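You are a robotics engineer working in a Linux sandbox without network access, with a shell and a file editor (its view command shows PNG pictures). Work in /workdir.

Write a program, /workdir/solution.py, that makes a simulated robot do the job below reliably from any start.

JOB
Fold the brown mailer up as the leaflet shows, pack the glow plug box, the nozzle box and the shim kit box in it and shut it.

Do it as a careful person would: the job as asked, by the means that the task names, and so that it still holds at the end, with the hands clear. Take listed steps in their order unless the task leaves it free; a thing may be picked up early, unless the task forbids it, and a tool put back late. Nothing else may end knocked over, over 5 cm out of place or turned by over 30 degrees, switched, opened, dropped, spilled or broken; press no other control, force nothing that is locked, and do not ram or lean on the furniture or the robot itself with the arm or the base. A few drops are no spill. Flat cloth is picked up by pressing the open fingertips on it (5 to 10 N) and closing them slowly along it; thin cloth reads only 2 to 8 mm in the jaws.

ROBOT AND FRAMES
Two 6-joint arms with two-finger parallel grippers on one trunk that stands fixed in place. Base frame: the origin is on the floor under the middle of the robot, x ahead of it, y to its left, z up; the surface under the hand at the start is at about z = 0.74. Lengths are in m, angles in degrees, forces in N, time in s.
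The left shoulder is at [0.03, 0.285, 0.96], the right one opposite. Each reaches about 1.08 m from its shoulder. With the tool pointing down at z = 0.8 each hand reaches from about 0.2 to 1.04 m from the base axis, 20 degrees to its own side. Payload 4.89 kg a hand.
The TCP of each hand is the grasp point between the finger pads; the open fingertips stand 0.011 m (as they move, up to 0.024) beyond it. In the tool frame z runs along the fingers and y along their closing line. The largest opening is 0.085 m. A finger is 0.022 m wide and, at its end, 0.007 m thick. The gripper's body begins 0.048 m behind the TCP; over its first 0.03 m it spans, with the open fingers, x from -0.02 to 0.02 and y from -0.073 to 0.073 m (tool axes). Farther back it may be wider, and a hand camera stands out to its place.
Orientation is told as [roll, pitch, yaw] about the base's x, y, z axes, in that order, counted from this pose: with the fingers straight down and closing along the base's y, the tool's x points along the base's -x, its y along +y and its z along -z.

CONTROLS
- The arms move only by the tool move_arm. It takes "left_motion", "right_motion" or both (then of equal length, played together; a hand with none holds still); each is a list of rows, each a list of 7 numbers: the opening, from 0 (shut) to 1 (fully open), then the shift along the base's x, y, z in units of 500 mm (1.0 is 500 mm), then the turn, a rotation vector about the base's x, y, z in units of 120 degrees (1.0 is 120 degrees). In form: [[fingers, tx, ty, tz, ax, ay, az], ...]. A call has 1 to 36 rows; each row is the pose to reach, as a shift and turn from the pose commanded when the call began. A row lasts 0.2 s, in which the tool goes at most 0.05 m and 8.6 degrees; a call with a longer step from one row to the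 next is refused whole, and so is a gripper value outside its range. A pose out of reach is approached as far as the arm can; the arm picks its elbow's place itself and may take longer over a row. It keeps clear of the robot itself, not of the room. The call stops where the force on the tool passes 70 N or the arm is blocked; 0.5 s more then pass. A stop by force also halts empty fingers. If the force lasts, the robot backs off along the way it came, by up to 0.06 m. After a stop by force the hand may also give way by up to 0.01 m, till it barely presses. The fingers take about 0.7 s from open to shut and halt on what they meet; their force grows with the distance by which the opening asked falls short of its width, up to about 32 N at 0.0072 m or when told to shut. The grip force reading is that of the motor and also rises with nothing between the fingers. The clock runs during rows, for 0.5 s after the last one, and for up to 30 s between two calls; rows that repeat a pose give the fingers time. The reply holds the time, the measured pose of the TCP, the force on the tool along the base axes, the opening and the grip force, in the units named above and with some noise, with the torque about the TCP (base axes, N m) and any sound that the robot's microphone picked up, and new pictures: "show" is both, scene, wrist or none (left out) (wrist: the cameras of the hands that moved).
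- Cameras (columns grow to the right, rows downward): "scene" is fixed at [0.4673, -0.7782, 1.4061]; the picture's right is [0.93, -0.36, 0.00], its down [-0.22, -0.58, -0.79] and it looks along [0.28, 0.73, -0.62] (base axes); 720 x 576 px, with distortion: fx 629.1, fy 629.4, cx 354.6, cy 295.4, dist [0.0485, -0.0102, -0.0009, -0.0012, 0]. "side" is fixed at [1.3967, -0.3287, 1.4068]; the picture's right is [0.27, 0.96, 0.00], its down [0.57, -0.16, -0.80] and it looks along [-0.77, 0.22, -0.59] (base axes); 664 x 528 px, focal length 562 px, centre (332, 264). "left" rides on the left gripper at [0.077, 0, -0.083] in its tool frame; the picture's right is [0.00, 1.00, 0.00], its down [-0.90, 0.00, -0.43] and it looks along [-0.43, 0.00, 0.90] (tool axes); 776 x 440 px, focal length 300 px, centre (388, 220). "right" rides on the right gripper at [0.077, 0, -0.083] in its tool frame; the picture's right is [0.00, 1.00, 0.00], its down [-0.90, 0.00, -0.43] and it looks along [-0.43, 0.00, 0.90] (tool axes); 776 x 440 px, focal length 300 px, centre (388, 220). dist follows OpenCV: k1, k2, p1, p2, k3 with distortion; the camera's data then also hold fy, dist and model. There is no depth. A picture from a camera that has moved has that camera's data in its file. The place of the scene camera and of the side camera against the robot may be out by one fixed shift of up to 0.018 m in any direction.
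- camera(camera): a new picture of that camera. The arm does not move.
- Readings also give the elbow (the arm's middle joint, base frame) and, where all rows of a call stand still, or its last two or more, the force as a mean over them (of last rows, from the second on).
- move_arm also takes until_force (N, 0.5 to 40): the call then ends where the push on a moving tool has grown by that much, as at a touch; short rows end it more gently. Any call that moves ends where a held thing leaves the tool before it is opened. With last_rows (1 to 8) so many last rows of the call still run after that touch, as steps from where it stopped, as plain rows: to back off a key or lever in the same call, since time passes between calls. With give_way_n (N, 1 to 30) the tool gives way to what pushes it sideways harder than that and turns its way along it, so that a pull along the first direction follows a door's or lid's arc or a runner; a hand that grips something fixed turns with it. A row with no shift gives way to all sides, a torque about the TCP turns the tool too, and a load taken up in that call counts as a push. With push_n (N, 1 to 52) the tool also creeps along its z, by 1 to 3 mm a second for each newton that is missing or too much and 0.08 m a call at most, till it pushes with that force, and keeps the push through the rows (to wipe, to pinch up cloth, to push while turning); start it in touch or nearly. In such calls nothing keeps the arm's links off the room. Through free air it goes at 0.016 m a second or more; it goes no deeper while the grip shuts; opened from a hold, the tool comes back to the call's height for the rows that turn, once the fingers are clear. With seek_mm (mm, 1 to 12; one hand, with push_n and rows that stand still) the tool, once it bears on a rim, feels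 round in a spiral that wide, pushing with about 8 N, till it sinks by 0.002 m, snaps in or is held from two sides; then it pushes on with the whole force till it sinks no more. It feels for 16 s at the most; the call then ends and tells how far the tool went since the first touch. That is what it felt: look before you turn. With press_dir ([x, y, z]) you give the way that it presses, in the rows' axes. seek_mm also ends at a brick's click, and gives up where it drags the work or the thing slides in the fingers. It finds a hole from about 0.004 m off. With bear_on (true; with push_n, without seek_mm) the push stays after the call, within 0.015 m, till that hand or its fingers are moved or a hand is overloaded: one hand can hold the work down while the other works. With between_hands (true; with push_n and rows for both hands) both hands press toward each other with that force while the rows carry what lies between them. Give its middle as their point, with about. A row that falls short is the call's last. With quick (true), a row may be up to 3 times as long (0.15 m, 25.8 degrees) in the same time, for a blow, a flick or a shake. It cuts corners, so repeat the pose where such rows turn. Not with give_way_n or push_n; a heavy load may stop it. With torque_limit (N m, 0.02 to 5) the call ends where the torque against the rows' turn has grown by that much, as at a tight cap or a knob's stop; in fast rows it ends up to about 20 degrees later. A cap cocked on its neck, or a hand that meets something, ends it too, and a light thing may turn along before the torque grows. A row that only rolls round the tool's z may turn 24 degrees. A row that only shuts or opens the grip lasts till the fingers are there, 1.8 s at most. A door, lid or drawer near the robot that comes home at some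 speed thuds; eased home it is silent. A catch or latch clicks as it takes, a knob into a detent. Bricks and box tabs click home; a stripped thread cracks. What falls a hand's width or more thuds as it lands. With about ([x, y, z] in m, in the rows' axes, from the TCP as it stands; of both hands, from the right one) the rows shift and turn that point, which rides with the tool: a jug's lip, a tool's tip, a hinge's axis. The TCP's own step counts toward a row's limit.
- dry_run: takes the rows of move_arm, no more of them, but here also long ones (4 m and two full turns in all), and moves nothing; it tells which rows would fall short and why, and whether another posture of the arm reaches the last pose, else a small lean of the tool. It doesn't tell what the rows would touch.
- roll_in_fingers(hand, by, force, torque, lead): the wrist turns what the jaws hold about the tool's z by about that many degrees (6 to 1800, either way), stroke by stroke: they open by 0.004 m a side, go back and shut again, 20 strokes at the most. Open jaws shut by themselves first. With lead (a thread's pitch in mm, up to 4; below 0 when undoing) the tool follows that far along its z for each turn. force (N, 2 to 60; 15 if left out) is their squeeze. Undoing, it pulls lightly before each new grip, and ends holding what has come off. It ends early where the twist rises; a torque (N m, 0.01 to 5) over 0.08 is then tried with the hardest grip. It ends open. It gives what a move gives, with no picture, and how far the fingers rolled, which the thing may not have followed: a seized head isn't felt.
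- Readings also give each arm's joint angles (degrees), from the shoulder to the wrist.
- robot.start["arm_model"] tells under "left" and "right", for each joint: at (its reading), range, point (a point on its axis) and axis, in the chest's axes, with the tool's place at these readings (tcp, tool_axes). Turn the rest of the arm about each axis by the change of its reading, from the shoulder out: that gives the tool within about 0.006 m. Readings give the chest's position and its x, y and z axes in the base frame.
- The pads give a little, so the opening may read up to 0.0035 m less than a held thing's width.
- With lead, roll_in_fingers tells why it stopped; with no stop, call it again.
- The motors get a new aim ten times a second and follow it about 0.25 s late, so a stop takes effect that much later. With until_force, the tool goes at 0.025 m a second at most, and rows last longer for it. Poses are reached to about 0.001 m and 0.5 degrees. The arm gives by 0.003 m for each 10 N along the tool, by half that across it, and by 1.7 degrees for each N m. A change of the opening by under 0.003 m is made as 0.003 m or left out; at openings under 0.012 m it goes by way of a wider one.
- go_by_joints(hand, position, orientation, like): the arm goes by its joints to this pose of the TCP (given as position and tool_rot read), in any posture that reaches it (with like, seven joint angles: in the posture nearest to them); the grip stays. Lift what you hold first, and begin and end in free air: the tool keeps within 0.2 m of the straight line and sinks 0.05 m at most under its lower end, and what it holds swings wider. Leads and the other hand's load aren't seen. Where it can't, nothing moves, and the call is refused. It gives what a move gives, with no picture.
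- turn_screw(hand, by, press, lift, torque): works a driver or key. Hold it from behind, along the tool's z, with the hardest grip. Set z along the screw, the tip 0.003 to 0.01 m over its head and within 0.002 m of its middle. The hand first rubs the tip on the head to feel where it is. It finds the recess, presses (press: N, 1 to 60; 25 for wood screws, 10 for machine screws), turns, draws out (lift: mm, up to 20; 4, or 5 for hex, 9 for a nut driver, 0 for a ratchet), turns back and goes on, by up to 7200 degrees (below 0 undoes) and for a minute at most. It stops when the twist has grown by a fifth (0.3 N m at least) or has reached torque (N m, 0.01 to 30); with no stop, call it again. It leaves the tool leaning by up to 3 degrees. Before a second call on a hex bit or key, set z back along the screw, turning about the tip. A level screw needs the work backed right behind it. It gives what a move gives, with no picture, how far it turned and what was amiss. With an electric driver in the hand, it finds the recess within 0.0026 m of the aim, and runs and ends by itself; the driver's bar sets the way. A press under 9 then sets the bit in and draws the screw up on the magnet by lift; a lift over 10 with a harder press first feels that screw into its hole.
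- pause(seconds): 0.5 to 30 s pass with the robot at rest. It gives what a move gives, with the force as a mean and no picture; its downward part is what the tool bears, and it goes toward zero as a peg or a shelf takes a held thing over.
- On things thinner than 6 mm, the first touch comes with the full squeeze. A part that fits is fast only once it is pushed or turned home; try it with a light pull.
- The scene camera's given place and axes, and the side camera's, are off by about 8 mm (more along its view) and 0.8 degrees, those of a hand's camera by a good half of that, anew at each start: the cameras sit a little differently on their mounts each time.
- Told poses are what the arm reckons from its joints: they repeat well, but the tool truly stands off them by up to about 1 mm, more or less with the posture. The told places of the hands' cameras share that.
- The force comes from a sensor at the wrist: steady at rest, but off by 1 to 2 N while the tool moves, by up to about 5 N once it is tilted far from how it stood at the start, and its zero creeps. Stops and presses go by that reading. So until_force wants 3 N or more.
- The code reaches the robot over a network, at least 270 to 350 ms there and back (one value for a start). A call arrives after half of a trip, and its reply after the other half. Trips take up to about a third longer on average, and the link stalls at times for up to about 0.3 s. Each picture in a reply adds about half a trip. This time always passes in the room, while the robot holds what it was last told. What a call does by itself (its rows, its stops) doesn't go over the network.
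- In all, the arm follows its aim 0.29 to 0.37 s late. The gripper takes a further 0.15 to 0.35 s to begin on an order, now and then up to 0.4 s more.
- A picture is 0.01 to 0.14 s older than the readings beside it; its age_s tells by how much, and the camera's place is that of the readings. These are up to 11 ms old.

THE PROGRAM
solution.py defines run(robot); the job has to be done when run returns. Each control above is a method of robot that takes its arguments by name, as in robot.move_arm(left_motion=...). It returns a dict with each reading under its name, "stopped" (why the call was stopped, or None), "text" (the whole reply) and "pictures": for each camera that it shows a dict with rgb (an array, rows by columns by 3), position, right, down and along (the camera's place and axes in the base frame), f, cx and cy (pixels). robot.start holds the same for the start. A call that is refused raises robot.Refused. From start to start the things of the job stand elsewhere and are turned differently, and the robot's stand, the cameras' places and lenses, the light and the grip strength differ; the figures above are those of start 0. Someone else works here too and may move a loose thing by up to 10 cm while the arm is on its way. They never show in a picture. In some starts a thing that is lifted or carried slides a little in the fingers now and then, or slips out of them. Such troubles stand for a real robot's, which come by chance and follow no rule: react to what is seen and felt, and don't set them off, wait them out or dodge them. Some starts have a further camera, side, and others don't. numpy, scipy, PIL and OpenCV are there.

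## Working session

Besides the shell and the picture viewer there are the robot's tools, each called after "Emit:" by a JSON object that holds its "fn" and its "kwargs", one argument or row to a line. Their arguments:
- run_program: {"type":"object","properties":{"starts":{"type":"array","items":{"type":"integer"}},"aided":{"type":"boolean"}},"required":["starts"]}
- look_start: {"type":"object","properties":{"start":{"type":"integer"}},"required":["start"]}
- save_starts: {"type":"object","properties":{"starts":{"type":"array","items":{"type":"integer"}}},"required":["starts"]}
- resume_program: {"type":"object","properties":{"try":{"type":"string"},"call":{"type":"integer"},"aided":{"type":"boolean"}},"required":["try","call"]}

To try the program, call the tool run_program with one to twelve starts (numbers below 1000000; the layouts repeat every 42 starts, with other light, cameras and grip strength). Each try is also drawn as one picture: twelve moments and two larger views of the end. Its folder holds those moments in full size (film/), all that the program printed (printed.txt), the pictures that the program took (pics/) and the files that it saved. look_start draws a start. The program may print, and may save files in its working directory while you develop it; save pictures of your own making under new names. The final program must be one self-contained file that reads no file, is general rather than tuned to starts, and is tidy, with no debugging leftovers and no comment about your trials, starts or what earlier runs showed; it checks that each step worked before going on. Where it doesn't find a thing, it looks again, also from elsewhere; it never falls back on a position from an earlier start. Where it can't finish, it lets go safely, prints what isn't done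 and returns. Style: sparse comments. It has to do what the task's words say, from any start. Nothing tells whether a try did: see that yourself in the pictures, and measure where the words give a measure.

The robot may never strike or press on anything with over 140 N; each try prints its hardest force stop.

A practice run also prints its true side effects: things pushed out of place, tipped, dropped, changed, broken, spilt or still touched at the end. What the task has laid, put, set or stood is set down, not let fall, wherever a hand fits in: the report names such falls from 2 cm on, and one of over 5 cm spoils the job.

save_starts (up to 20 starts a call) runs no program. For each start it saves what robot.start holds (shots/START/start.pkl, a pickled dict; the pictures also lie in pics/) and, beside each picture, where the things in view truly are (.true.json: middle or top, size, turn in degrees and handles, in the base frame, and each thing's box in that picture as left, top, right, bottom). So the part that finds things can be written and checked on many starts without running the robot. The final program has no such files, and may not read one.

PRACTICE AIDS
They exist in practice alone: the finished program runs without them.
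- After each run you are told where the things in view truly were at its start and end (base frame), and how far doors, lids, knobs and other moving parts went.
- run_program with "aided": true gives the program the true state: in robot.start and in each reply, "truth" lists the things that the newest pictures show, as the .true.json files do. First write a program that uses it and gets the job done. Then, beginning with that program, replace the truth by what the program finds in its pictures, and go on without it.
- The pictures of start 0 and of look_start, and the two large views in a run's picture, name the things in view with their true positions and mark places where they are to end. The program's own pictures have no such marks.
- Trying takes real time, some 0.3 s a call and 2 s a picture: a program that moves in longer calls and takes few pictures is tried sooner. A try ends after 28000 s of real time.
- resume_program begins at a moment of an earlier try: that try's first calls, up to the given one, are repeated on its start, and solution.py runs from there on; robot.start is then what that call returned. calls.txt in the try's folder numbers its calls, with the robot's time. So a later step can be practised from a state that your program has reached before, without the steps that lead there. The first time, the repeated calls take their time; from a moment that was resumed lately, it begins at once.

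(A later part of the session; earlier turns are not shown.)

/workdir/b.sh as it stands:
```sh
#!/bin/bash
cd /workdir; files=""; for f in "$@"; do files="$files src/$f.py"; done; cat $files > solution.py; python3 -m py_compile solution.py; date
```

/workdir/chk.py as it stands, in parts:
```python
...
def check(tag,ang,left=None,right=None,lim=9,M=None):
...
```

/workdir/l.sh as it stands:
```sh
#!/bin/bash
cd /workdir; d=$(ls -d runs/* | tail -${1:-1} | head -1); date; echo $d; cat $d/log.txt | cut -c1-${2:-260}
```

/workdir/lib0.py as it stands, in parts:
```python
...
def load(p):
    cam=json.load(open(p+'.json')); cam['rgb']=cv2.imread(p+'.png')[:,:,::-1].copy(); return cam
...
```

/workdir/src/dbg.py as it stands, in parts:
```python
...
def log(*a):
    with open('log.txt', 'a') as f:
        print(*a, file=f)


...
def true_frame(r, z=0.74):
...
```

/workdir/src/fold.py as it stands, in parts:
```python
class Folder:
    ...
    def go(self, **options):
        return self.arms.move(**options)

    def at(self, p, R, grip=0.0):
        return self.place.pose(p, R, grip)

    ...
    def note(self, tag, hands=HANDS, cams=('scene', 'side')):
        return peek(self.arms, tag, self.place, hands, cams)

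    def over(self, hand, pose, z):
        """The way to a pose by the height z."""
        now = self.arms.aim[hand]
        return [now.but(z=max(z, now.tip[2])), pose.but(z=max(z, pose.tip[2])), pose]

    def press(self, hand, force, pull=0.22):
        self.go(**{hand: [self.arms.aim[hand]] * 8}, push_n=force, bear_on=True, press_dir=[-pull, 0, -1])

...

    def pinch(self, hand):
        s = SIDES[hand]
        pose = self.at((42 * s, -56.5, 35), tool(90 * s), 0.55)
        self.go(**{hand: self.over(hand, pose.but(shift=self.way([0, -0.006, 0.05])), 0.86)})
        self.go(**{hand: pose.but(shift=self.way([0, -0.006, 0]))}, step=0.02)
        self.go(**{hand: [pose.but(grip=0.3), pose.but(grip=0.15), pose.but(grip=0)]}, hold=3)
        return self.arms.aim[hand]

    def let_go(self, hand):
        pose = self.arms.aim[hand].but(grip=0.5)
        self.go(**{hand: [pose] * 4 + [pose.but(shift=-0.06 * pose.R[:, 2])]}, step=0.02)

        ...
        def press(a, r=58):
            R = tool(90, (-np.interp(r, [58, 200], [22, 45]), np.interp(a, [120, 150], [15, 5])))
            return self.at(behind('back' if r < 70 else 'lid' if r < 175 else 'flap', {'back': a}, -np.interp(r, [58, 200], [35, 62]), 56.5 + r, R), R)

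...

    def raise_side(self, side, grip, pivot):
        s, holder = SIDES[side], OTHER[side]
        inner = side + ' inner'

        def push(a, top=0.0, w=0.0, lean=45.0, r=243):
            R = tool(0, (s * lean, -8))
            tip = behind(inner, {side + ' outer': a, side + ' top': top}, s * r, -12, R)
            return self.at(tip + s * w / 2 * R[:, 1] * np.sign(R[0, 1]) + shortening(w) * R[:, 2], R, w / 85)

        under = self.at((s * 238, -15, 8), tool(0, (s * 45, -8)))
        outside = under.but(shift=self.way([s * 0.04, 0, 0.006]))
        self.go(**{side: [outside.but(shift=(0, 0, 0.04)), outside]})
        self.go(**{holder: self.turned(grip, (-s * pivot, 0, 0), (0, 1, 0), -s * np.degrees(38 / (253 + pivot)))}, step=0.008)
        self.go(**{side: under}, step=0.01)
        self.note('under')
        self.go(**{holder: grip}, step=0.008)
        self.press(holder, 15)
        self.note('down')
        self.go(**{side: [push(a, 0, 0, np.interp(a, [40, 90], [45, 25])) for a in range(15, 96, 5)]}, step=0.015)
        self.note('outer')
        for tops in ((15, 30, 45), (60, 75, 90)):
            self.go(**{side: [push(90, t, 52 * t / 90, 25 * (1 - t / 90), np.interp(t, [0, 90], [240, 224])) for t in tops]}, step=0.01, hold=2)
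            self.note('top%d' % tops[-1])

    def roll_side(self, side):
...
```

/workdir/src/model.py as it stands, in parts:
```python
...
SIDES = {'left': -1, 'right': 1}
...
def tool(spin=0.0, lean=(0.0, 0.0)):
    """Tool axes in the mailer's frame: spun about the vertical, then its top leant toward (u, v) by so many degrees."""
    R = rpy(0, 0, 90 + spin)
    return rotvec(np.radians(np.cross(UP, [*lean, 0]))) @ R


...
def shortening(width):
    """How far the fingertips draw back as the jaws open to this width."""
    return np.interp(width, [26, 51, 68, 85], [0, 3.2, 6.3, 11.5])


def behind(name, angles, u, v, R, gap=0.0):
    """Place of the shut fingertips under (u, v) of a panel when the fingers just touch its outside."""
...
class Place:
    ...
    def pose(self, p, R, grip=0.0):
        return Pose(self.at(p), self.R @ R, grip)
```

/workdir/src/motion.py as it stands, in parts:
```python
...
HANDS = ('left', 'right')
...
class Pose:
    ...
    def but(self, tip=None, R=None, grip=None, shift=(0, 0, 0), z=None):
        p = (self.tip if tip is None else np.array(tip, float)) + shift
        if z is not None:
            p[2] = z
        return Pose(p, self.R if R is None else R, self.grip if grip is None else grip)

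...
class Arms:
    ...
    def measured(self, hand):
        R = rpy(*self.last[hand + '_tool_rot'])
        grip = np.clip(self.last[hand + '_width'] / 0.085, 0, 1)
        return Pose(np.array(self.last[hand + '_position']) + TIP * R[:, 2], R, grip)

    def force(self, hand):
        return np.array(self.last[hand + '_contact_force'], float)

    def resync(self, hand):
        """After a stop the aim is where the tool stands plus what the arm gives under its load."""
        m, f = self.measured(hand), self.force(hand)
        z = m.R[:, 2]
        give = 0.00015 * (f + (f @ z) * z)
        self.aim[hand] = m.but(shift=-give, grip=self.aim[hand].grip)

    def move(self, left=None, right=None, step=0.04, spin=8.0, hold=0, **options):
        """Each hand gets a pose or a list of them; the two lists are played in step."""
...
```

View /workdir/runs/022_start2/film.png

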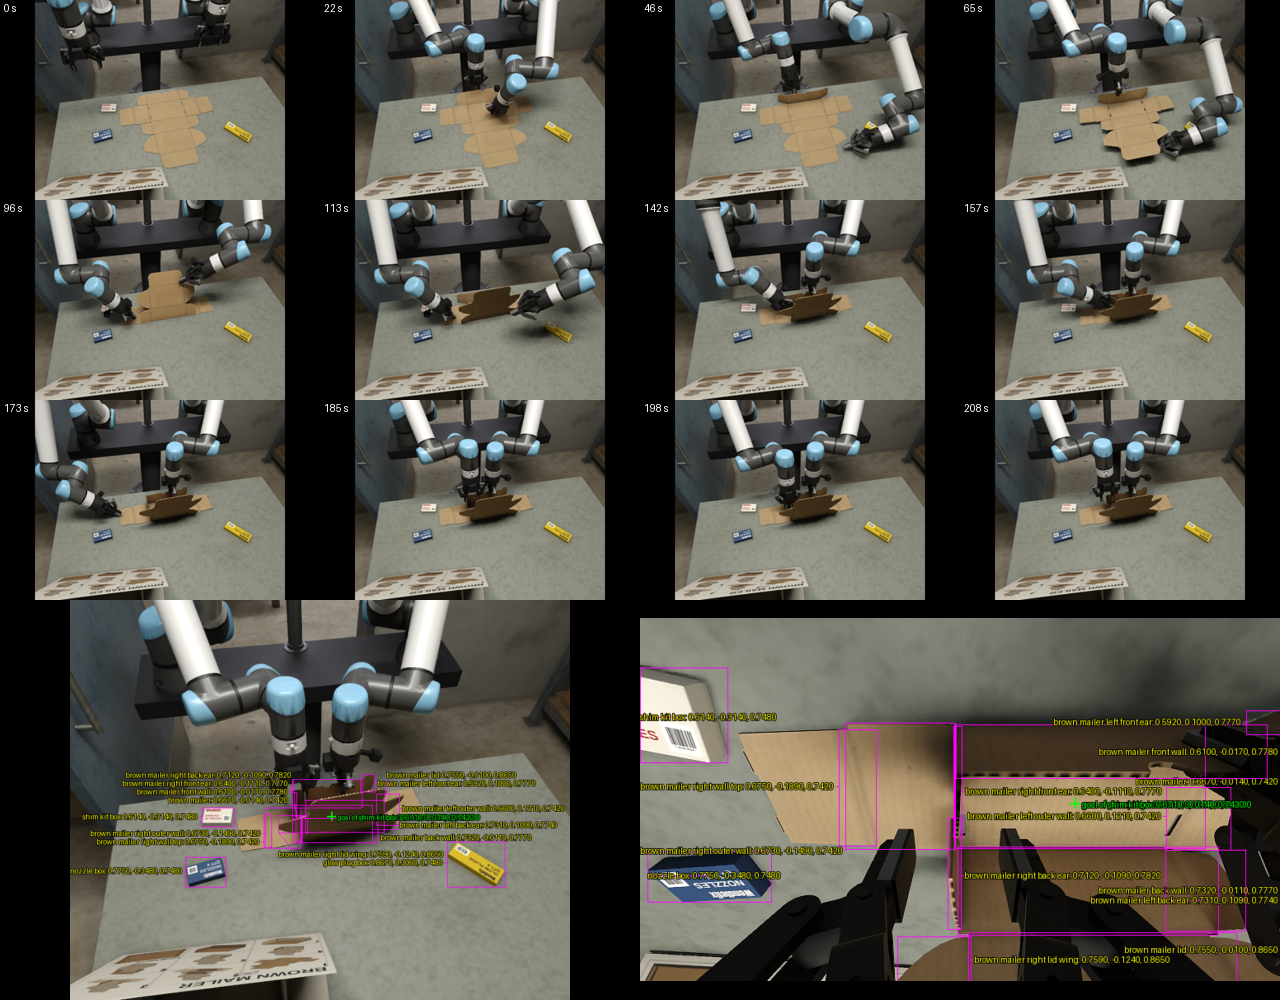

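```bash
cd /workdir && sed -n 60,76p runs/022_start2/calls.txt; python3 - <<'E'
import pickle
AM = pickle.load(open('/workdir/shots/0/start.pkl','rb'))['arm_model']
print(AM['left']['range'],AM['right']['range'])
import json
for t in json.load(open('shots/2/pics/000_scene.true.json')):
    if 'mailer ' not in t['name']: print(t)
E
cat > t2.py <<'E'
from chk import *
M=Place(0.64,0.12,-90)
for side,other in (('right','left'),('left','right')):
  s=SIDES[side]
  H=M.pose((-66*s,-56.5,35),tool(-90*s),0.03)
  base={'front':90,'back':86,**{'%s %s ear'%(a,b):88 for a in SIDES for b in ('front','back')}}
  check('outside',base,lim=7,M=M,**{other:H,side:M.pose((s*275,-15,12),tool(0,(s*40,-8)))})
  for a in (12,30,50,70,90):
    ang={**base,side+' outer':a}
    R=tool(0,(s*np.interp(a,[12,50,90],[40,40,25]),-8))
    check(side+' %d'%a,ang,lim=7,M=M,**{other:H,side:M.pose(behind(side+' inner',ang,s*240,-12,R),R)})
  for t in (30,60,90):
    ang={**base,side+' outer':90,side+' top':t}; w=52*t/90
    R=tool(0,(s*25*(1-t/90),-10))
    tip=behind(side+' inner',ang,s*np.interp(t,[0,90],[240,224]),-15,R)
    check(side+' top%d'%t,ang,lim=7,M=M,**{other:H,side:M.pose(tip+s*w/2*R[:,1]*np.sign(R[0,1])+shortening(w)*R[:,2],R,w/85)})
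  ang={**base,side+' outer':90,side+' top':90,side+' inner':90}
  check('squeeze',ang,lim=7,M=M,**{other:H,side:M.pose((s*95,-15,18),tool(0,(0,-10)),0.12)})
E
python3 t2.py
```

```text
60 142.3 s move_arm
61 142.6 s camera
62 143.1 s camera
63 145.9 s move_arm
64 147.6 s move_arm
65 147.9 s camera
66 148.3 s camera
67 151.4 s move_arm
68 157.3 s move_arm
69 157.6 s camera
70 158.0 s camera
71 160.9 s move_arm
72 162.4 s move_arm
73 162.7 s camera
74 163.1 s camera
75 164.8 s move_arm
76 166.3 s move_arm
[[-170.0, 170.0], [-95.0, 112.0], [0.0, 0.0], [2.0, 164.0], [-66.0, 273.0], [-170.0, 170.0], [-175.0, 175.0]] [[-170.0, 170.0], [-95.0, 112.0], [0.0, 0.0], [2.0, 164.0], [-66.0, 273.0], [-170.0, 170.0], [-175.0, 175.0]]
outside |L el111 w90 r-79 w1(0.51,0.33,1.04) el(0.25,0.38) pad/front:-0 link/front:3 |R el118 w50 r-2 w1(0.48,-0.44,0.94) el(0.32,-0.43) |arms conn/link:293
right 12 |L el111 w90 r-79 w1(0.51,0.33,1.04) el(0.25,0.38) pad/front:-0 link/front:3 |R el116 w50 r3 w1(0.49,-0.42,0.93) el(0.33,-0.42) pad/right inner:6 backing/right inner:-1 |arms conn/link:261
right 30 |L el111 w90 r-79 w1(0.51,0.33,1.04) el(0.25,0.38) pad/front:-0 link/front:3 |R el115 w50 r4 w1(0.50,-0.41,0.98) el(0.29,-0.41) pad/right inner:6 backing/right inner:-0 |arms conn/backing:246
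right 50 |L el111 w90 r-79 w1(0.51,0.33,1.04) el(0.25,0.38) pad/front:-0 link/front:3 |R el113 w51 r8 w1(0.50,-0.38,1.02) el(0.27,-0.40) pad/right inner:6 backing/right inner:-0 |arms conn/backing:206
right 70 |L el111 w90 r-79 w1(0.51,0.33,1.04) el(0.25,0.38) pad/front:-0 link/front:3 |R el107 w60 r15 w1(0.52,-0.32,1.07) el(0.25,-0.38) pad/right inner:5 backing/right inner:-1 |arms conn/backing:159
right 90 |L el111 w90 r-79 w1(0.51,0.33,1.04) el(0.25,0.38) pad/front:-0 link/front:3 |R el99 w69 r22 w1(0.54,-0.25,1.09) el(0.25,-0.35) pad/right inner:-0 backing/right inner:-1 |arms conn/backing:105
right top30 |L el111 w90 r-79 w1(0.51,0.33,1.04) el(0.25,0.38) pad/front:-0 link/front:3 |R el95 w79 r26 w1(0.54,-0.19,1.09) el(0.26,-0.32) pad/right inner:-0 backing/right inner:0 |arms conn/link:63
right top60 |L el111 w90 r-79 w1(0.51,0.33,1.04) el(0.25,0.38) pad/front:-0 link/front:3 |R el90 w87 r29 w1(0.55,-0.14,1.08) el(0.27,-0.30) pad/right inner:-0 |arms conn/link:28
right top90 |L el111 w90 r-79 w1(0.51,0.33,1.04) el(0.25,0.38) pad/front:-0 link/front:3 |R el86 w95 r31 w1(0.56,-0.11,1.06) el(0.29,-0.28) pad/right front ear:5 pad/right outer:0 pad/right top:0 pad/right inner:0 |arms conn/link:11
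squeeze |L el111 w90 r-79 w1(0.51,0.33,1.04) el(0.25,0.38) pad/front:-0 link/front:3 |R el91 w95 r29 w1(0.55,-0.13,1.00) el(0.31,-0.27) pad/right front ear:2 pad/right outer:0 pad/right inner:0 link/right front ear:4 link/right outer:2 link/right top:2 link/right inner:2 |arms conn/link:53
outside |L el115 w52 r-35 w1(0.44,0.63,0.98) el(0.27,0.53) |R el86 w90 r-59 w1(0.56,-0.11,1.04) el(0.30,-0.27) pad/front:-0 link/front:3 |arms link/conn:293
left 12 |L el116 w51 r-31 w1(0.45,0.60,0.97) el(0.28,0.52) pad/left inner:6 backing/left inner:-1 |R el86 w90 r-59 w1(0.56,-0.11,1.04) el(0.30,-0.27) pad/front:-0 link/front:3 |arms link/conn:261
left 30 |L el116 w51 r-29 w1(0.45,0.59,1.02) el(0.24,0.50) pad/left inner:6 backing/left inner:-0 |R el86 w90 r-59 w1(0.56,-0.11,1.04) el(0.30,-0.27) pad/front:-0 link/front:3 |arms backing/conn:246
left 50 |L el116 w50 r-25 w1(0.45,0.57,1.06) el(0.21,0.47) pad/left inner:6 backing/left inner:-0 |R el86 w90 r-59 w1(0.56,-0.11,1.04) el(0.30,-0.27) pad/front:-0 link/front:3 |arms backing/conn:206
left 70 |L el116 w57 r-15 w1(0.46,0.52,1.09) el(0.19,0.45) pad/left inner:5 backing/left inner:-1 |R el86 w90 r-59 w1(0.56,-0.11,1.04) el(0.30,-0.27) pad/front:-0 link/front:3 |arms backing/conn:159
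left 90 |L el114 w64 r-4 w1(0.48,0.45,1.11) el(0.18,0.43) pad/left inner:-0 backing/left inner:-1 |R el86 w90 r-59 w1(0.56,-0.11,1.04) el(0.30,-0.27) pad/front:-0 link/front:3 |arms backing/conn:105
left top30 |L el114 w74 r3 w1(0.48,0.41,1.10) el(0.19,0.41) pad/left inner:-0 backing/left inner:0 |R el86 w90 r-59 w1(0.56,-0.11,1.04) el(0.30,-0.27) pad/front:-0 link/front:3 |arms link/conn:63
left top60 |L el112 w83 r7 w1(0.50,0.36,1.08) el(0.21,0.40) pad/left inner:-0 |R el86 w90 r-59 w1(0.56,-0.11,1.04) el(0.30,-0.27) pad/front:-0 link/front:3 |arms link/conn:28
left top90 |L el111 w92 r10 w1(0.50,0.33,1.06) el(0.24,0.38) pad/left front ear:5 pad/left outer:0 pad/left top:0 pad/left inner:0 |R el86 w90 r-59 w1(0.56,-0.11,1.04) el(0.30,-0.27) pad/front:-0 link/front:3 |arms link/conn:11
squeeze |L el114 w91 r8 w1(0.50,0.35,1.00) el(0.28,0.38) pad/left front ear:2 pad/left outer:0 pad/left inner:0 link/left front ear:4 link/left outer:2 link/left top:2 link/left inner:2 |R el86 w90 r-59 w1(0.56,-0.11,1.04) el(0.30,-0.27) pad/front:-0 link/front:3 |arms link/conn:53Traceback (most recent call last):
  File "<stdin>", line 6, in <module>
TypeError: string indices must be integers, not 'str'
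```

```bash
cd /workdir && python3 - <<'E'
import re
s=open('src/fold.py').read()
s=s.replace("pose = self.at((42 * s, -56.5, 35), tool(90 * s), 0.55)","pose = self.at((u * s, -56.5, 37), tool(90 * s, (lean * s, 0)), 0.55)").replace("def pinch(self, hand):","def pinch(self, hand, u=42, lean=0):")
s=s.replace("""        def push(a, top=0.0, w=0.0, lean=45.0, r=243):""","""        def push(a, top=0.0, w=0.0, lean=40.0, r=240):""")
s=s.replace("under = self.at((s * 238, -15, 8), tool(0, (s * 45, -8)))","under = self.at((s * 234, -15, 8), tool(0, (s * 40, -8)))")
s=s.replace("np.degrees(38 / (253 + pivot))","np.degrees(46 / (253 + pivot))")
s=s.replace("np.interp(a, [40, 90], [45, 25])","np.interp(a, [50, 90], [40, 25])")
s=s.replace("""    def raise_side(""","""    def right_back(self, hand):
        s = SIDES[hand]

        def push(a):
            R = tool(0, (12 * s, 0))
            return self.at(behind('flap', {'back': a}, 45 * s, 282, R), R)

        start = push(66)
        self.go(**{hand: self.over(hand, start, 1.03)})
        self.go(**{hand: [push(a) for a in (75, 85, 92, 98)]}, step=0.015, hold=1)
        self.note('nudged')
        self.go(**{hand: [push(80), push(80).but(z=1.03)]})
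        self.note('upright')

    def raise_side(""")
open('src/fold.py','w').write(s)
E
cat > src/e11.py <<'E'


def resumed(robot, grips=(0, 0)):
    A = Arms(robot)
    for h, g in zip(HANDS, grips):
        A.aim[h].grip = g
        if np.linalg.norm(A.force(h)) > 4:
            A.resync(h)
    return A


def run(robot):
    F = Folder(resumed(robot), Place(0.667, -0.014, -87))
    A = F.arms
    A.move(left=A.measured('left').but(grip=0, shift=(0, 0, 0.001)), right=A.aim['right'].but(shift=(0, 0.02, 0.1)), hold=1)
    F.place = Place(0.63, 0.11, -90)
    A.move(left=F.at((-42, -56.5, 36), tool(-90)), step=0.012, hold=2)
    F.let_go('left')
    T = F.note('dragged')
    F.place = true_frame({'truth': list(T.values())})
    log(F.place.o, F.place.yaw)
    grip = F.pinch('left', 64, 8)
    F.press('left', 15)
    F.right_back('right')
    A.move(right=F.at((270, 0, 200), tool(0, (30, -8))))
    F.raise_side('right', grip, 253)
    F.roll_side('right')
E
./b.sh motion model dbg fold e11
```

```text
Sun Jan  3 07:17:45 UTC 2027
```

Emit:
{"fn": "resume_program", "kwargs": {
  "try": "022_start2",
  "call": 72,
  "aided": true
}}

```text
start 2: the program ran to its end; ended at 240 s after 54 calls; force stops 0; side effects: pk mailer front is still touched; pk mailer right inner is still touched; picture: runs/023_start2/film.png
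truly, at the start (base frame, m): brown mailer middle [0.675, -0.012, 0.741], turned -89.0 degrees; glow plug box middle [0.867, 0.306, 0.748], turned -140.0 degrees; brown mailer inside top [0.679, -0.012, 0.743], turned -89.0 degrees; nozzle box middle [0.775, -0.348, 0.748], turned -82.0 degrees; shim kit box middle [0.614, -0.314, 0.748], turned 80.0 degrees; brown mailer left front ear middle [0.581, 0.106, 0.741], turned to -0.0 degrees (shut 90.0, open 0.0); brown mailer left inner wall middle [0.67, 0.202, 0.741], turned to 0.0 degrees (shut 90.0, open 0.0); brown mailer left wall top middle [0.671, 0.163, 0.741], turned to 0.0 degrees (shut 90.0, open 0.0); brown mailer left outer wall middle [0.672, 0.123, 0.741], turned to -0.0 degrees (shut 90.0, open 0.0); brown mailer right inner wall middle [0.68, -0.226, 0.741], turned to 0.0 degrees (shut 90.0, open 0.0); brown mailer right wall top middle [0.679, -0.187, 0.741], turned to 0.0 degrees (shut 90.0, open 0.0); brown mailer front wall middle [0.582, -0.014, 0.741], turned to -0.0 degrees (shut 90.0, open 0.0); brown mailer right outer wall middle [0.678, -0.147, 0.741], turned to -0.0 degrees (shut 90.0, open 0.0); brown mailer left back ear middle [0.764, 0.11, 0.741], turned to 0.0 degrees (shut 90.0, open 0.0); brown mailer right front ear middle [0.586, -0.134, 0.741], turned to -0.0 degrees (shut 90.0, open 0.0); brown mailer right back ear middle [0.769, -0.13, 0.741], turned to 0.0 degrees (shut 90.0, open 0.0)
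truly, at the end (base frame, m): brown mailer middle [0.629, 0.112, 0.742], turned -90.0 degrees; glow plug box middle [0.867, 0.306, 0.748], turned -140.0 degrees; brown mailer inside top [0.633, 0.112, 0.743], turned -90.0 degrees; nozzle box middle [0.775, -0.348, 0.748], turned -82.0 degrees; shim kit box middle [0.614, -0.314, 0.748], turned 80.0 degrees; brown mailer right inner wall middle [0.629, 0.024, 0.815], turned to 52.8 degrees (shut 90.0, open 0.0); brown mailer right wall top middle [0.629, -0.013, 0.811], turned to 58.6 degrees (shut 90.0, open 0.0); brown mailer left front ear middle [0.56, 0.229, 0.777], turned to -28.3 degrees (shut 90.0, open 0.0); brown mailer right front ear middle [0.597, 0.016, 0.777], turned to 87.7 degrees (shut 90.0, open 0.0); brown mailer front wall middle [0.572, 0.112, 0.778], turned to 89.5 degrees (shut 90.0, open 0.0); brown mailer right outer wall middle [0.629, -0.001, 0.775], turned to 66.6 degrees (shut 90.0, open 0.0); brown mailer right back ear middle [0.664, 0.015, 0.779], turned to 85.2 degrees (shut 90.0, open 0.0); brown mailer right lid wing middle [0.697, -0.002, 0.868], turned to 1.3 degrees (shut 90.0, open 0.0); brown mailer left outer wall middle [0.629, 0.247, 0.742], turned to 0.6 degrees (shut 90.0, open 0.0); brown mailer lid middle [0.698, 0.112, 0.869], turned to 1.2 degrees (shut 90.0, open 0.0); brown mailer left back ear middle [0.694, 0.232, 0.776], turned to -10.6 degrees (shut 90.0, open 0.0)
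truly, parts that move: brown mailer left front ear turns from 90 (shut) to 0 (open) degrees: -0 at the start, -28.4 to -0 on the way, -28.3 at the end; brown mailer left inner wall turns from 90 (shut) to 0 (open) degrees: 0 at the start, 0 to 0 on the way, -0 at the end; brown mailer left wall top turns from 90 (shut) to 0 (open) degrees: 0 at the start, 0 to 0.7 on the way, 0.7 at the end; brown mailer left outer wall turns from 90 (shut) to 0 (open) degrees: -0 at the start, -0 to 4.4 on the way, 0.6 at the end; brown mailer right inner wall turns from 90 (shut) to 0 (open) degrees: 0 at the start, 0 to 82.1 on the way, 52.8 at the end; brown mailer right wall top turns from 90 (shut) to 0 (open) degrees: 0 at the start, -0.6 to 89.6 on the way, 58.6 at the end; brown mailer front wall turns from 90 (shut) to 0 (open) degrees: -0 at the start, -0 to 92.2 on the way, 89.5 at the end; brown mailer right outer wall turns from 90 (shut) to 0 (open) degrees: -0 at the start, -0 to 90.3 on the way, 66.6 at the end
```

```bash
cd /workdir && ./l.sh; tail -42 runs/023_start2/calls.txt | tr '\n' ';'
```

```text
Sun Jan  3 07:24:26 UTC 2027
runs/023_start2
   OFF [-1.8  0.5 -2.9] t=171 L[571.7 152.5 833.1] F[ 0.3  0.2 -1.4] w42.9
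dragged t=171 L[-42.5 -58.3  93.1] F[-0.2  0.3 -1.4] w42.9 R[291.7  24.9 159.1] F[0.4 0.8 0. ] w0.0
     || F=88 B=74 flap=1 Lfe=-28 Lbe=-12 Lwing=15 Rfe=87 Rbe=84 | M [0.629, 0.112, 0.741] -90 t0
[0.6 0.1 0.7] -89.5460820673072
nudged t=187 L[-64.1 -56.4  36.4] F[ 0.5 -0.8 15.9] w2.9 R[ 45.1  37.1 225.8] F[0.1 0.7 0. ] w0.0
     || F=92 B=92 lid=5 flap=1 Lfe=-28 Lbe=-12 Lwing=15 Rfe=87 Rwing=1 | M [0.629, 0.113, 0.744] -89 t2
upright t=190 L[-64.1 -56.3  36.4] F[ 0.3 -0.7 17. ] w2.9 R[ 44.9 112.3 289. ] F[0.  0.6 0. ] w0.0
     || F=90 B=84 lid=1 flap=1 Lfe=-28 Lbe=-12 Lwing=15 Rfe=87 | M [0.629, 0.113, 0.742] -89 t0
   OFF [-2.   0.6 -2.9] t=198 L[569.9 180.3 791.1] F[ 1.1 -0.5 -0.8] w2.9
under t=200 L[-69.5 -58.4  50.9] F[-2.3  1.2 -0.7] w2.9 R[235.1 -15.1   9.5] F[3.7 0.7 1. ] w0.0
     || F=86 B=82 lid=1 Lfe=-28 Lbe=-12 Lout=4 Ltop=1 Lwing=15 | M [0.627, 0.114, 0.759] -89 t8
down t=205 L[-63.8 -56.   36.6] F[ 0.6  0.5 13.8] w2.9 R[234.6 -15.6   9.2] F[0.7 0.2 0.3] w0.0
     || F=90 B=82 Lfe=-28 Lbe=-11 Lout=1 Ltop=1 Lwing=15 Rfe=87 Rout=9 Rtop=5 Rin=5 | M [0.629, 0.111, 0.743] -90 t1
outer t=210 L[-64.  -56.1  36.5] F[ 1.1  0.9 15.6] w2.9 R[ 93.  -13.3 144.4] F[0.9 0.6 0.4] w0.0
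     || F=90 Lfe=-28 Lbe=-11 Lout=1 Ltop=1 Rfe=89 Rbe=89 Rout=87 Rtop=8 Rin=7 Rwing=1 | M [0.629, 0.112, 0.743] -90 t1
top45 t=213 L[-63.5 -56.2  35.9] F[ 2.2  0.4 14.2] w2.9 R[ 72.4 -11.4 118.6] F[1.1 0.1 1.3] w25.9
     || F=90 lid=1 Lfe=-28 Lout=1 Ltop=1 Rfe=90 Rbe=90 Rout=90 Rtop=31 Rin=14 Rwing=1 | M [0.629, 0.112, 0.742] -90 t0
top90 t=217 L[-63.6 -56.2  35.9] F[ 1.5  0.1 13.9] w2.9 R[ 71.4 -10.4  74.2] F[-1.3  0.5  2.3] w52.8
     || F=90 B=82 lid=1 Lfe=-28 Lout=1 Ltop=1 Rfe=90 Rbe=90 Rout=90 Rtop=67 Rin=26 Rwing=1 | M [0.629, 0.112, 0.742] -90 t0
inner20 t=220 L[-63.6 -56.2  35.9] F[ 1.3  0.3 14.1] w2.9 R[ 74.2 -11.1  56.8] F[-0.9  0.3  1.8] w53.1
     || F=90 B=82 lid=1 Lfe=-28 Lout=1 Ltop=1 Rfe=90 Rbe=90 Rout=90 Rtop=72 Rin=40 Rwing=1 | M [0.629, 0.112, 0.742] -90 t0
inner40 t=223 L[-63.6 -56.2  35.9] F[ 1.   0.2 13.9] w2.9 R[ 78.6 -10.6  43.7] F[-0.5  0.4  2. ] w46.1
     || F=90 B=83 lid=1 Lfe=-28 Lout=1 Ltop=1 Rfe=90 Rbe=90 Rout=90 Rtop=79 Rin=52 Rwing=1 | M [0.629, 0.112, 0.742] -90 t0
inner60 t=227 L[-63.6 -56.1  35.9] F[ 1.3  0.5 13.9] w2.9 R[ 84.5 -11.2  34.2] F[-1.3 -1.1  0.6] w33.9
     || F=90 B=84 Lfe=-28 Lbe=-11 Lout=1 Ltop=1 Rfe=90 Rbe=89 Rout=90 Rtop=86 Rin=64 Rwing=1 | M [0.629, 0.112, 0.742] -90 t0
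inner80 t=229 L[-63.7 -56.2  35.8] F[ 0.8  2.4 15.1] w2.9 R[ 89.6 -10.9  33.2] F[-6.1 -0.2  7.2] w20.5
     || F=90 B=84 Lfe=-28 Lbe=-11 Lout=1 Rfe=90 Rbe=89 Rout=89 Rtop=90 Rin=76 Rwing=1 | M [0.629, 0.112, 0.741] -90 t0
squeezed t=234 L[-63.6 -56.3  35.8] F[ 1.3  2.7 14.7] w2.9 R[ 89.8 -10.2  28.2] F[-12.2  -0.4  20.3] w20.5
     || F=89 B=84 Lfe=-28 Lbe=-11 Lout=1 Rfe=90 Rbe=89 Rout=89 Rtop=85 Rin=82 Rwing=1 | M [0.629, 0.112, 0.741] -90 t0
rolled t=238 L[-63.6 -56.3  35.8] F[-0.9  1.9 14.8] w2.9 R[ 95.3 -20.1  77.2] F[ 0.1 -0.  -0.2] w42.9
     || F=90 lid=1 Lfe=-28 Lbe=-11 Lout=1 Rfe=88 Rbe=85 Rout=67 Rtop=58 Rin=53 Rwing=1 | M [0.629, 0.112, 0.742] -90 t0
85 187.9 s camera;86 189.8 s move_arm;87 190.1 s camera;88 190.5 s camera;89 193.8 s move_arm;90 196.6 s move_arm;91 198.1 s move_arm;92 200.0 s move_arm;93 200.3 s camera;94 200.7 s camera;95 202.2 s move_arm;96 204.7 s move_arm;97 205.0 s camera;98 205.4 s camera;99 210.1 s move_arm;100 210.4 s camera;101 210.8 s camera;102 213.3 s move_arm;103 213.6 s camera;104 214.1 s camera;105 216.7 s move_arm;106 217.0 s camera;107 217.5 s camera;108 219.9 s move_arm;109 220.2 s camera;110 220.7 s camera;111 222.9 s move_arm;112 223.2 s camera;113 223.7 s camera;114 226.6 s move_arm;115 226.8 s camera;116 227.3 s camera;117 229.2 s move_arm;118 229.5 s camera;119 229.9 s camera;120 232.0 s move_arm;121 234.3 s move_arm;122 234.6 s camera;123 235.0 s camera;124 238.5 s move_arm;125 238.8 s camera;126 239.2 s camera;
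```

View /workdir/runs/023_start2/film.png

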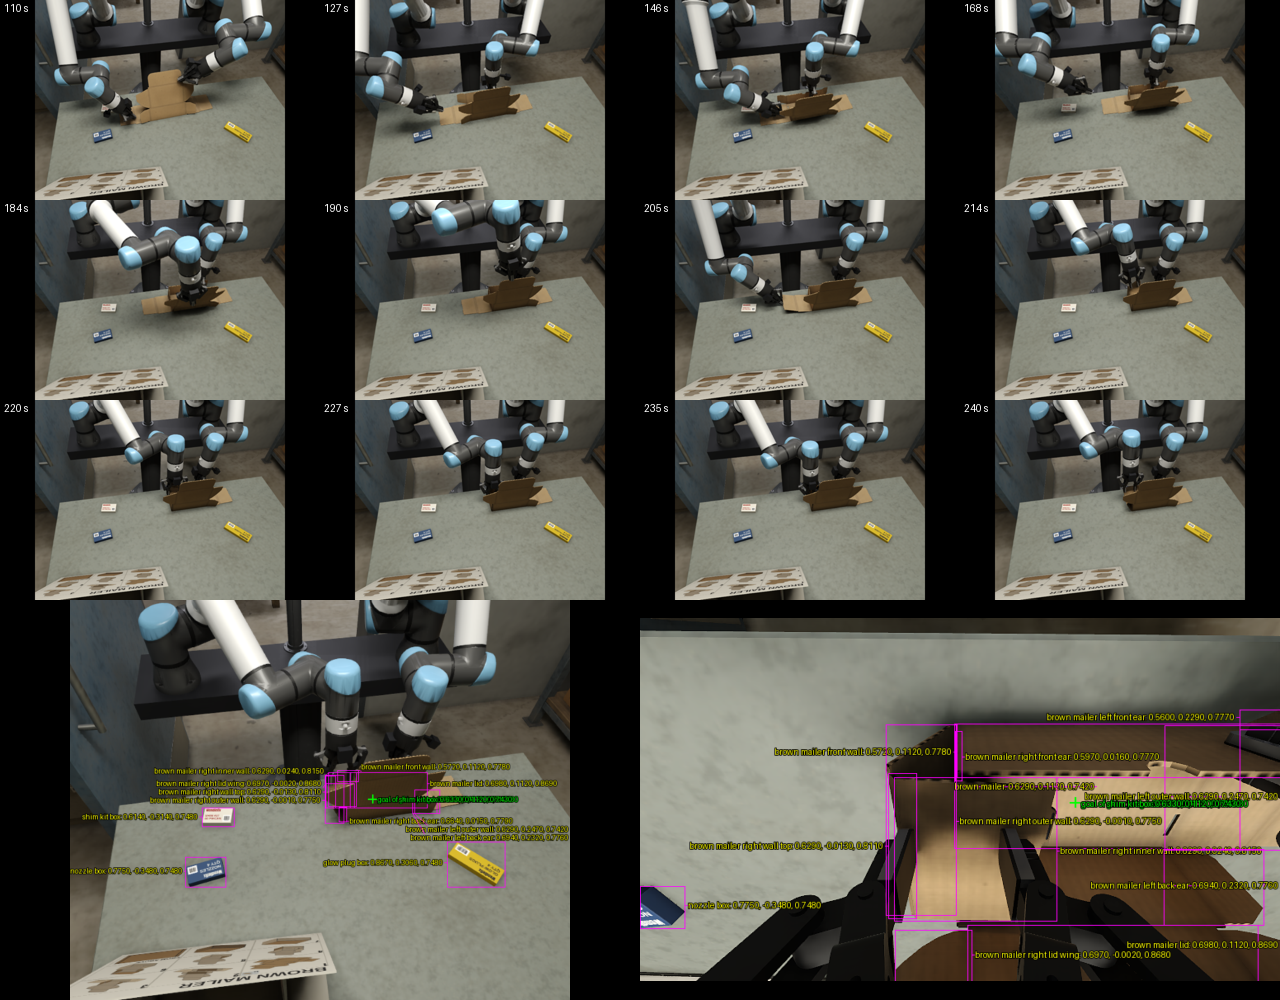

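```bash
cd /workdir && cat > src/e12.py <<'E'


def resumed(robot, grips=(0, 0)):
    A = Arms(robot)
    for h, g in zip(HANDS, grips):
        if g is not None:
            A.aim[h].grip = g
        if np.linalg.norm(A.force(h)) > 4:
            A.resync(h)
    return A


def run(robot):
    F = Folder(resumed(robot, (0, None)), Place(0.629, 0.112, -89.6))
    A = F.arms
    R = tool(0, (0, -8))

    def n(tag, cams=('scene', 'side')):
        F.note(tag + ' g%.0f' % A.last['right_finger_force'], ['right'], cams)

    for w in (26, 22, 18, 14):
        A.move(right=F.at((100 - w / 2, -12, 30), R, w / 85), step=0.004, hold=4)
        n('w%d' % w)
    n('pic', ('right',))
    for z in (33, 36):
        A.move(right=F.at((93, -12, z), R, 0), step=0.004, hold=4)
        n('z%d' % z)
    n('pic', ('right',))
    A.move(right=F.at((88, -12, 33), R, 0.35), step=0.004, hold=4)
    n('open')
    A.move(right=F.at((88, -12, 16), R, 0.35), step=0.004, hold=4)
    n('deep')
    for w in (25, 20, 15, 10, 0):
        A.move(right=F.at((100 - max(w, 10) / 2, -12, 16), R, w / 85), step=0.004, hold=4)
        n('w%d' % w)
    n('pic', ('right',))
    F.let_go('right')
    n('end', ('scene', 'side', 'right'))
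E
./b.sh motion model dbg fold e12
```

```text
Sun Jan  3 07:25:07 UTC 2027
```

Emit:
{"fn": "resume_program", "kwargs": {
  "try": "023_start2",
  "call": 114,
  "aided": true
}}

```text
start 2: the program ran to its end; ended at 273 s after 46 calls; force stops 0; side effects: pk mailer front is still touched; picture: runs/024_start2/film.png
truly, at the start (base frame, m): brown mailer middle [0.675, -0.012, 0.741], turned -89.0 degrees; glow plug box middle [0.867, 0.306, 0.748], turned -140.0 degrees; brown mailer inside top [0.679, -0.012, 0.743], turned -89.0 degrees; nozzle box middle [0.775, -0.348, 0.748], turned -82.0 degrees; shim kit box middle [0.614, -0.314, 0.748], turned 80.0 degrees; brown mailer left front ear middle [0.581, 0.106, 0.741], turned to -0.0 degrees (shut 90.0, open 0.0); brown mailer left inner wall middle [0.67, 0.202, 0.741], turned to 0.0 degrees (shut 90.0, open 0.0); brown mailer left wall top middle [0.671, 0.163, 0.741], turned to 0.0 degrees (shut 90.0, open 0.0); brown mailer left outer wall middle [0.672, 0.123, 0.741], turned to -0.0 degrees (shut 90.0, open 0.0); brown mailer right inner wall middle [0.68, -0.226, 0.741], turned to 0.0 degrees (shut 90.0, open 0.0); brown mailer right wall top middle [0.679, -0.187, 0.741], turned to 0.0 degrees (shut 90.0, open 0.0); brown mailer front wall middle [0.582, -0.014, 0.741], turned to -0.0 degrees (shut 90.0, open 0.0); brown mailer right outer wall middle [0.678, -0.147, 0.741], turned to -0.0 degrees (shut 90.0, open 0.0); brown mailer left back ear middle [0.764, 0.11, 0.741], turned to 0.0 degrees (shut 90.0, open 0.0); brown mailer right front ear middle [0.586, -0.134, 0.741], turned to -0.0 degrees (shut 90.0, open 0.0); brown mailer right back ear middle [0.769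, -0.13, 0.741], turned to 0.0 degrees (shut 90.0, open 0.0)
truly, at the end (base frame, m): brown mailer middle [0.629, 0.112, 0.742], turned -90.0 degrees; glow plug box middle [0.867, 0.306, 0.748], turned -140.0 degrees; brown mailer inside top [0.633, 0.112, 0.743], turned -90.0 degrees; nozzle box middle [0.775, -0.348, 0.748], turned -82.0 degrees; shim kit box middle [0.614, -0.314, 0.748], turned 80.0 degrees; brown mailer right wall top middle [0.63, 0.017, 0.816], turned to 73.8 degrees (shut 90.0, open 0.0); brown mailer left front ear middle [0.56, 0.229, 0.777], turned to -28.3 degrees (shut 90.0, open 0.0); brown mailer right front ear middle [0.598, 0.017, 0.777], turned to 89.5 degrees (shut 90.0, open 0.0); brown mailer right inner wall middle [0.63, 0.021, 0.78], turned to 105.4 degrees (shut 90.0, open 0.0); brown mailer right outer wall middle [0.63, 0.014, 0.778], turned to 89.8 degrees (shut 90.0, open 0.0); brown mailer front wall middle [0.573, 0.112, 0.778], turned to 89.7 degrees (shut 90.0, open 0.0); brown mailer right back ear middle [0.665, 0.017, 0.779], turned to 89.5 degrees (shut 90.0, open 0.0); brown mailer right lid wing middle [0.698, -0.002, 0.868], turned to 1.3 degrees (shut 90.0, open 0.0); brown mailer left outer wall middle [0.629, 0.247, 0.742], turned to 0.6 degrees (shut 90.0, open 0.0); brown mailer left back ear middle [0.694, 0.232, 0.776], turned to -10.6 degrees (shut 90.0, open 0.0); brown mailer left wall top middle [0.629, 0.287, 0.742], turned to 0.7 degrees (shut 90.0, open 0.0)
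truly, parts that move: brown mailer left front ear turns from 90 (shut) to 0 (open) degrees: -0 at the start, -28.4 to -0 on the way, -28.3 at the end; brown mailer left inner wall turns from 90 (shut) to 0 (open) degrees: 0 at the start, 0 to 0 on the way, -0 at the end; brown mailer left wall top turns from 90 (shut) to 0 (open) degrees: 0 at the start, 0 to 0.7 on the way, 0.7 at the end; brown mailer left outer wall turns from 90 (shut) to 0 (open) degrees: -0 at the start, -0 to 4.4 on the way, 0.6 at the end; brown mailer right inner wall turns from 90 (shut) to 0 (open) degrees: 0 at the start, 0 to 110.8 on the way, 105.4 at the end; brown mailer right wall top turns from 90 (shut) to 0 (open) degrees: 0 at the start, -0.4 to 89.5 on the way, 73.8 at the end; brown mailer front wall turns from 90 (shut) to 0 (open) degrees: -0 at the start, -0 to 92.2 on the way, 89.7 at the end; brown mailer right outer wall turns from 90 (shut) to 0 (open) degrees: -0 at the start, -0 to 90.3 on the way, 89.8 at the end
```

```bash
cd /workdir && ./l.sh; ls runs/024*/pics | grep right.png
```

```text
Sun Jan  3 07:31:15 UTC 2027
runs/024_start2
w26 g1 t=229 R[ 86.5 -12.   30.7] F[0.5 1.  2.2] w26.2
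     || F=90 B=84 Lfe=-28 Lbe=-11 Lout=1 Rfe=90 Rbe=90 Rout=89 Rtop=90 Rin=70 Rwing=1 | M [0.629, 0.112, 0.742] -90 t0
w22 g1 t=232 R[ 88.5 -12.   30.6] F[ 0.1 -0.2  1.3] w22.4
     || F=90 B=84 Lfe=-28 Lbe=-11 Lout=1 Rfe=90 Rbe=89 Rout=89 Rtop=86 Rin=79 Rwing=1 | M [0.629, 0.112, 0.742] -90 t0
w18 g5 t=235 R[ 90.1 -12.   29.6] F[-2.5 -2.   0.1] w19.2
     || F=90 B=84 Lfe=-28 Lbe=-11 Lout=1 Rfe=90 Rbe=89 Rout=89 Rtop=83 Rin=85 Rwing=1 | M [0.629, 0.112, 0.742] -90 t0
w14 g6 t=238 R[ 92.2 -11.8  30.7] F[-4.1  0.2  0.7] w15.7
     || F=90 B=84 Lfe=-28 Lbe=-11 Lout=1 Rfe=90 Rbe=89 Rout=89 Rtop=74 Rin=98 Rwing=1 | M [0.629, 0.112, 0.742] -90 t0
pic g6 t=238 R[ 92.2 -11.8  30.7] F[-4.1  0.2  0.7] w15.7
     || F=90 B=84 Lfe=-28 Lbe=-11 Lout=1 Rfe=90 Rbe=89 Rout=89 Rtop=74 Rin=98 Rwing=1 | M [0.629, 0.112, 0.742] -90 t0
z33 g24 t=242 R[ 94.2 -11.9  31.7] F[ 2.6 -0.1 -2.8] w9.3
     || F=90 B=84 Lfe=-28 Lbe=-11 Lout=1 Rfe=90 Rbe=90 Rout=90 Rtop=70 Rin=110 Rwing=1 | M [0.629, 0.113, 0.742] -90 t0
z36 g24 t=244 R[ 93.7 -11.5  33.7] F[ 2.6 -0.1 -6.7] w9.3
     || F=90 B=84 Lfe=-28 Lbe=-11 Lout=1 Rfe=90 Rbe=90 Rout=90 Rtop=69 Rin=111 Rwing=1 | M [0.629, 0.113, 0.743] -90 t1
pic g24 t=244 R[ 93.7 -11.5  33.7] F[ 2.6 -0.1 -6.7] w9.3
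     || F=90 B=84 Lfe=-28 Lbe=-11 Lout=1 Rfe=90 Rbe=90 Rout=90 Rtop=69 Rin=111 Rwing=1 | M [0.629, 0.112, 0.743] -90 t1
open g0 t=248 R[ 87.2 -11.8  33.3] F[-0.9  0.2  0.4] w30.4
     || F=90 B=84 Lfe=-28 Lbe=-11 Lout=1 Rfe=89 Rbe=89 Rout=89 Rtop=68 Rin=91 Rwing=1 | M [0.63, 0.114, 0.742] -89 t0
deep g0 t=252 R[ 87.  -11.7  16.3] F[-0.5 -0.3  0.5] w30.4
     || F=90 B=84 Lfe=-28 Lbe=-11 Lout=1 Rfe=89 Rbe=89 Rout=89 Rtop=73 Rin=92 Rwing=1 | M [0.63, 0.114, 0.742] -90 t0
w25 g1 t=255 R[ 87.1 -12.1  15.5] F[-0.8 -0.6  0.2] w25.6
     || F=90 B=84 Lfe=-28 Lbe=-11 Lout=1 Rfe=90 Rbe=89 Rout=89 Rtop=73 Rin=94 Rwing=1 | M [0.63, 0.114, 0.742] -90 t0
w20 g0 t=259 R[ 89.2 -11.6  16.2] F[-1.3  0.2  0.2] w20.8
     || F=90 B=84 Lfe=-28 Lbe=-11 Lout=1 Rfe=90 Rbe=89 Rout=89 Rtop=74 Rin=97 Rwing=1 | M [0.63, 0.114, 0.742] -90 t0
w15 g2 t=261 R[ 91.  -12.4  16.2] F[-4.3 -1.4  0.2] w15.7
     || F=90 B=84 Lfe=-28 Lbe=-11 Lout=1 Rfe=90 Rbe=90 Rout=90 Rtop=72 Rin=102 Rwing=1 | M [0.63, 0.113, 0.742] -90 t0
w10 g1 t=264 R[ 94.3 -11.9  16.2] F[-0.2  0.  -0.2] w13.1 STOP:row 5 (right hand): the held thing left the tool; the comma
     || F=90 B=84 Lfe=-28 Lbe=-11 Lout=1 Rfe=90 Rbe=90 Rout=90 Rtop=73 Rin=106 Rwing=1 | M [0.63, 0.113, 0.742] -90 t0
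w0 g32 t=267 R[ 94.3 -12.4  16. ] F[-3.   0.2 -0.2] w9.3
     || F=90 B=84 Lfe=-28 Lbe=-11 Lout=1 Rfe=90 Rbe=90 Rout=90 Rtop=74 Rin=106 Rwing=1 | M [0.629, 0.112, 0.742] -90 t0
pic g32 t=267 R[ 94.3 -12.4  16. ] F[-3.   0.2 -0.2] w9.3
     || F=90 B=84 Lfe=-28 Lbe=-11 Lout=1 Rfe=90 Rbe=90 Rout=90 Rtop=74 Rin=106 Rwing=1 | M [0.629, 0.112, 0.742] -90 t0
end g0 t=271 R[ 95.  -20.4  75.2] F[ 0.   0.3 -0.3] w41.9
     || F=90 Lfe=-28 Lbe=-11 Lout=1 Ltop=1 Rfe=90 Rbe=90 Rout=90 Rtop=74 Rin=105 Rwing=1 | M [0.629, 0.112, 0.742] -90 t0
159_right.png
166_right.png
188_right.png
192_right.png
```

```bash
cd /workdir; cat runs/024_start2/printed.txt | head; python3 - <<'E'
import cv2, numpy as np
a=[cv2.imread(f'runs/024_start2/pics/{n}_right.png') for n in (166,192)]
a=[cv2.resize(x[100:440,200:600],None,fx=1.6,fy=1.6,interpolation=cv2.INTER_CUBIC) for x in a]
g=lambda x:(255*(x/255.)**0.6).astype(np.uint8)
cv2.imwrite('pics/a.png',g(np.hstack(a)))
E
```

```text
(no output)
```

View /workdir/pics/a.png

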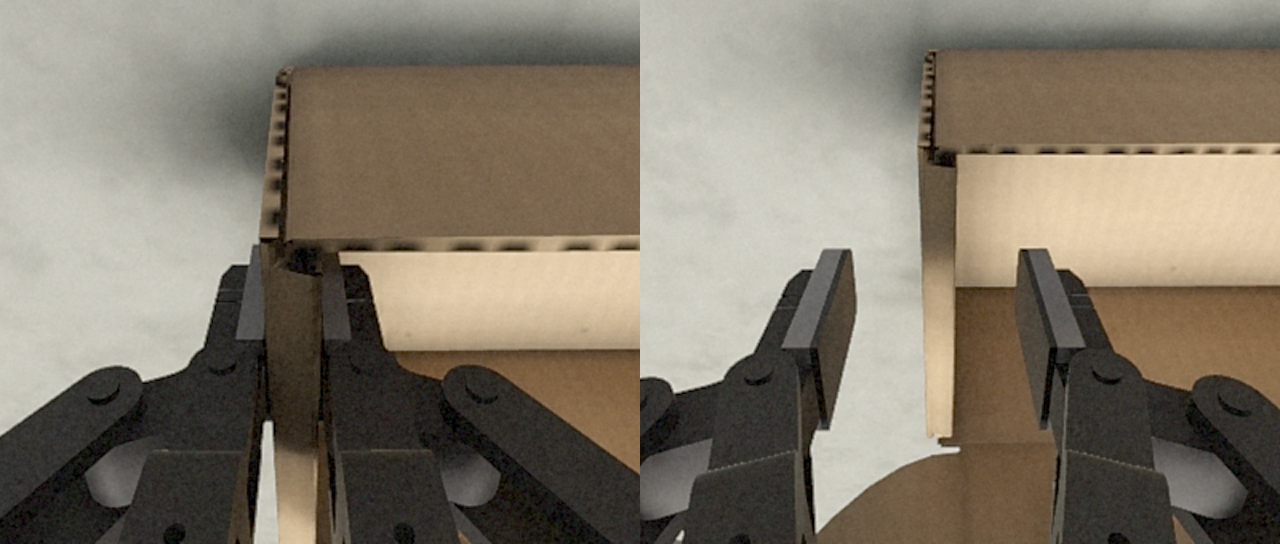

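```bash
cd /workdir && tail -8 runs/024_start2/calls.txt | tr '\n' ';'; cat > src/e12.py <<'E'


def resumed(robot, grips=(0, 0)):
    A = Arms(robot)
    for h, g in zip(HANDS, grips):
        if g is not None:
            A.aim[h].grip = g
        if np.linalg.norm(A.force(h)) > 4:
            A.resync(h)
    return A


def run(robot):
    F = Folder(resumed(robot, (0, None)), Place(0.629, 0.112, -89.6))
    A = F.arms
    R = tool(0, (0, 0))

    def n(tag, cams=('scene', 'side')):
        F.note(tag + ' g%.0f' % A.last['right_finger_force'], ['right'], cams)

    A.move(right=[F.at((95, -10, 95), R, 0.5), F.at((95, 0, 95), R, 0)], hold=2)
    A.move(right=F.at((94, 0, 80), R, 0), step=0.005)
    for f in (5, 10, 20, 30):
        F.press('right', f)
        n('f%d' % f)
        log(A.last['text'][-300:], list(A.last.keys()) if f == 5 else '')
    A.move(right=F.at((60, 0, 110), R, 0.5))
    n('end', ('scene', 'side', 'right'))
E
./b.sh motion model dbg fold e12
```

```text
153 267.2 s move_arm;154 267.5 s camera;155 268.0 s camera;156 268.4 s camera;157 271.3 s move_arm;158 271.6 s camera;159 272.0 s camera;160 272.5 s camera;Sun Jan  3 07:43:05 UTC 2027
```

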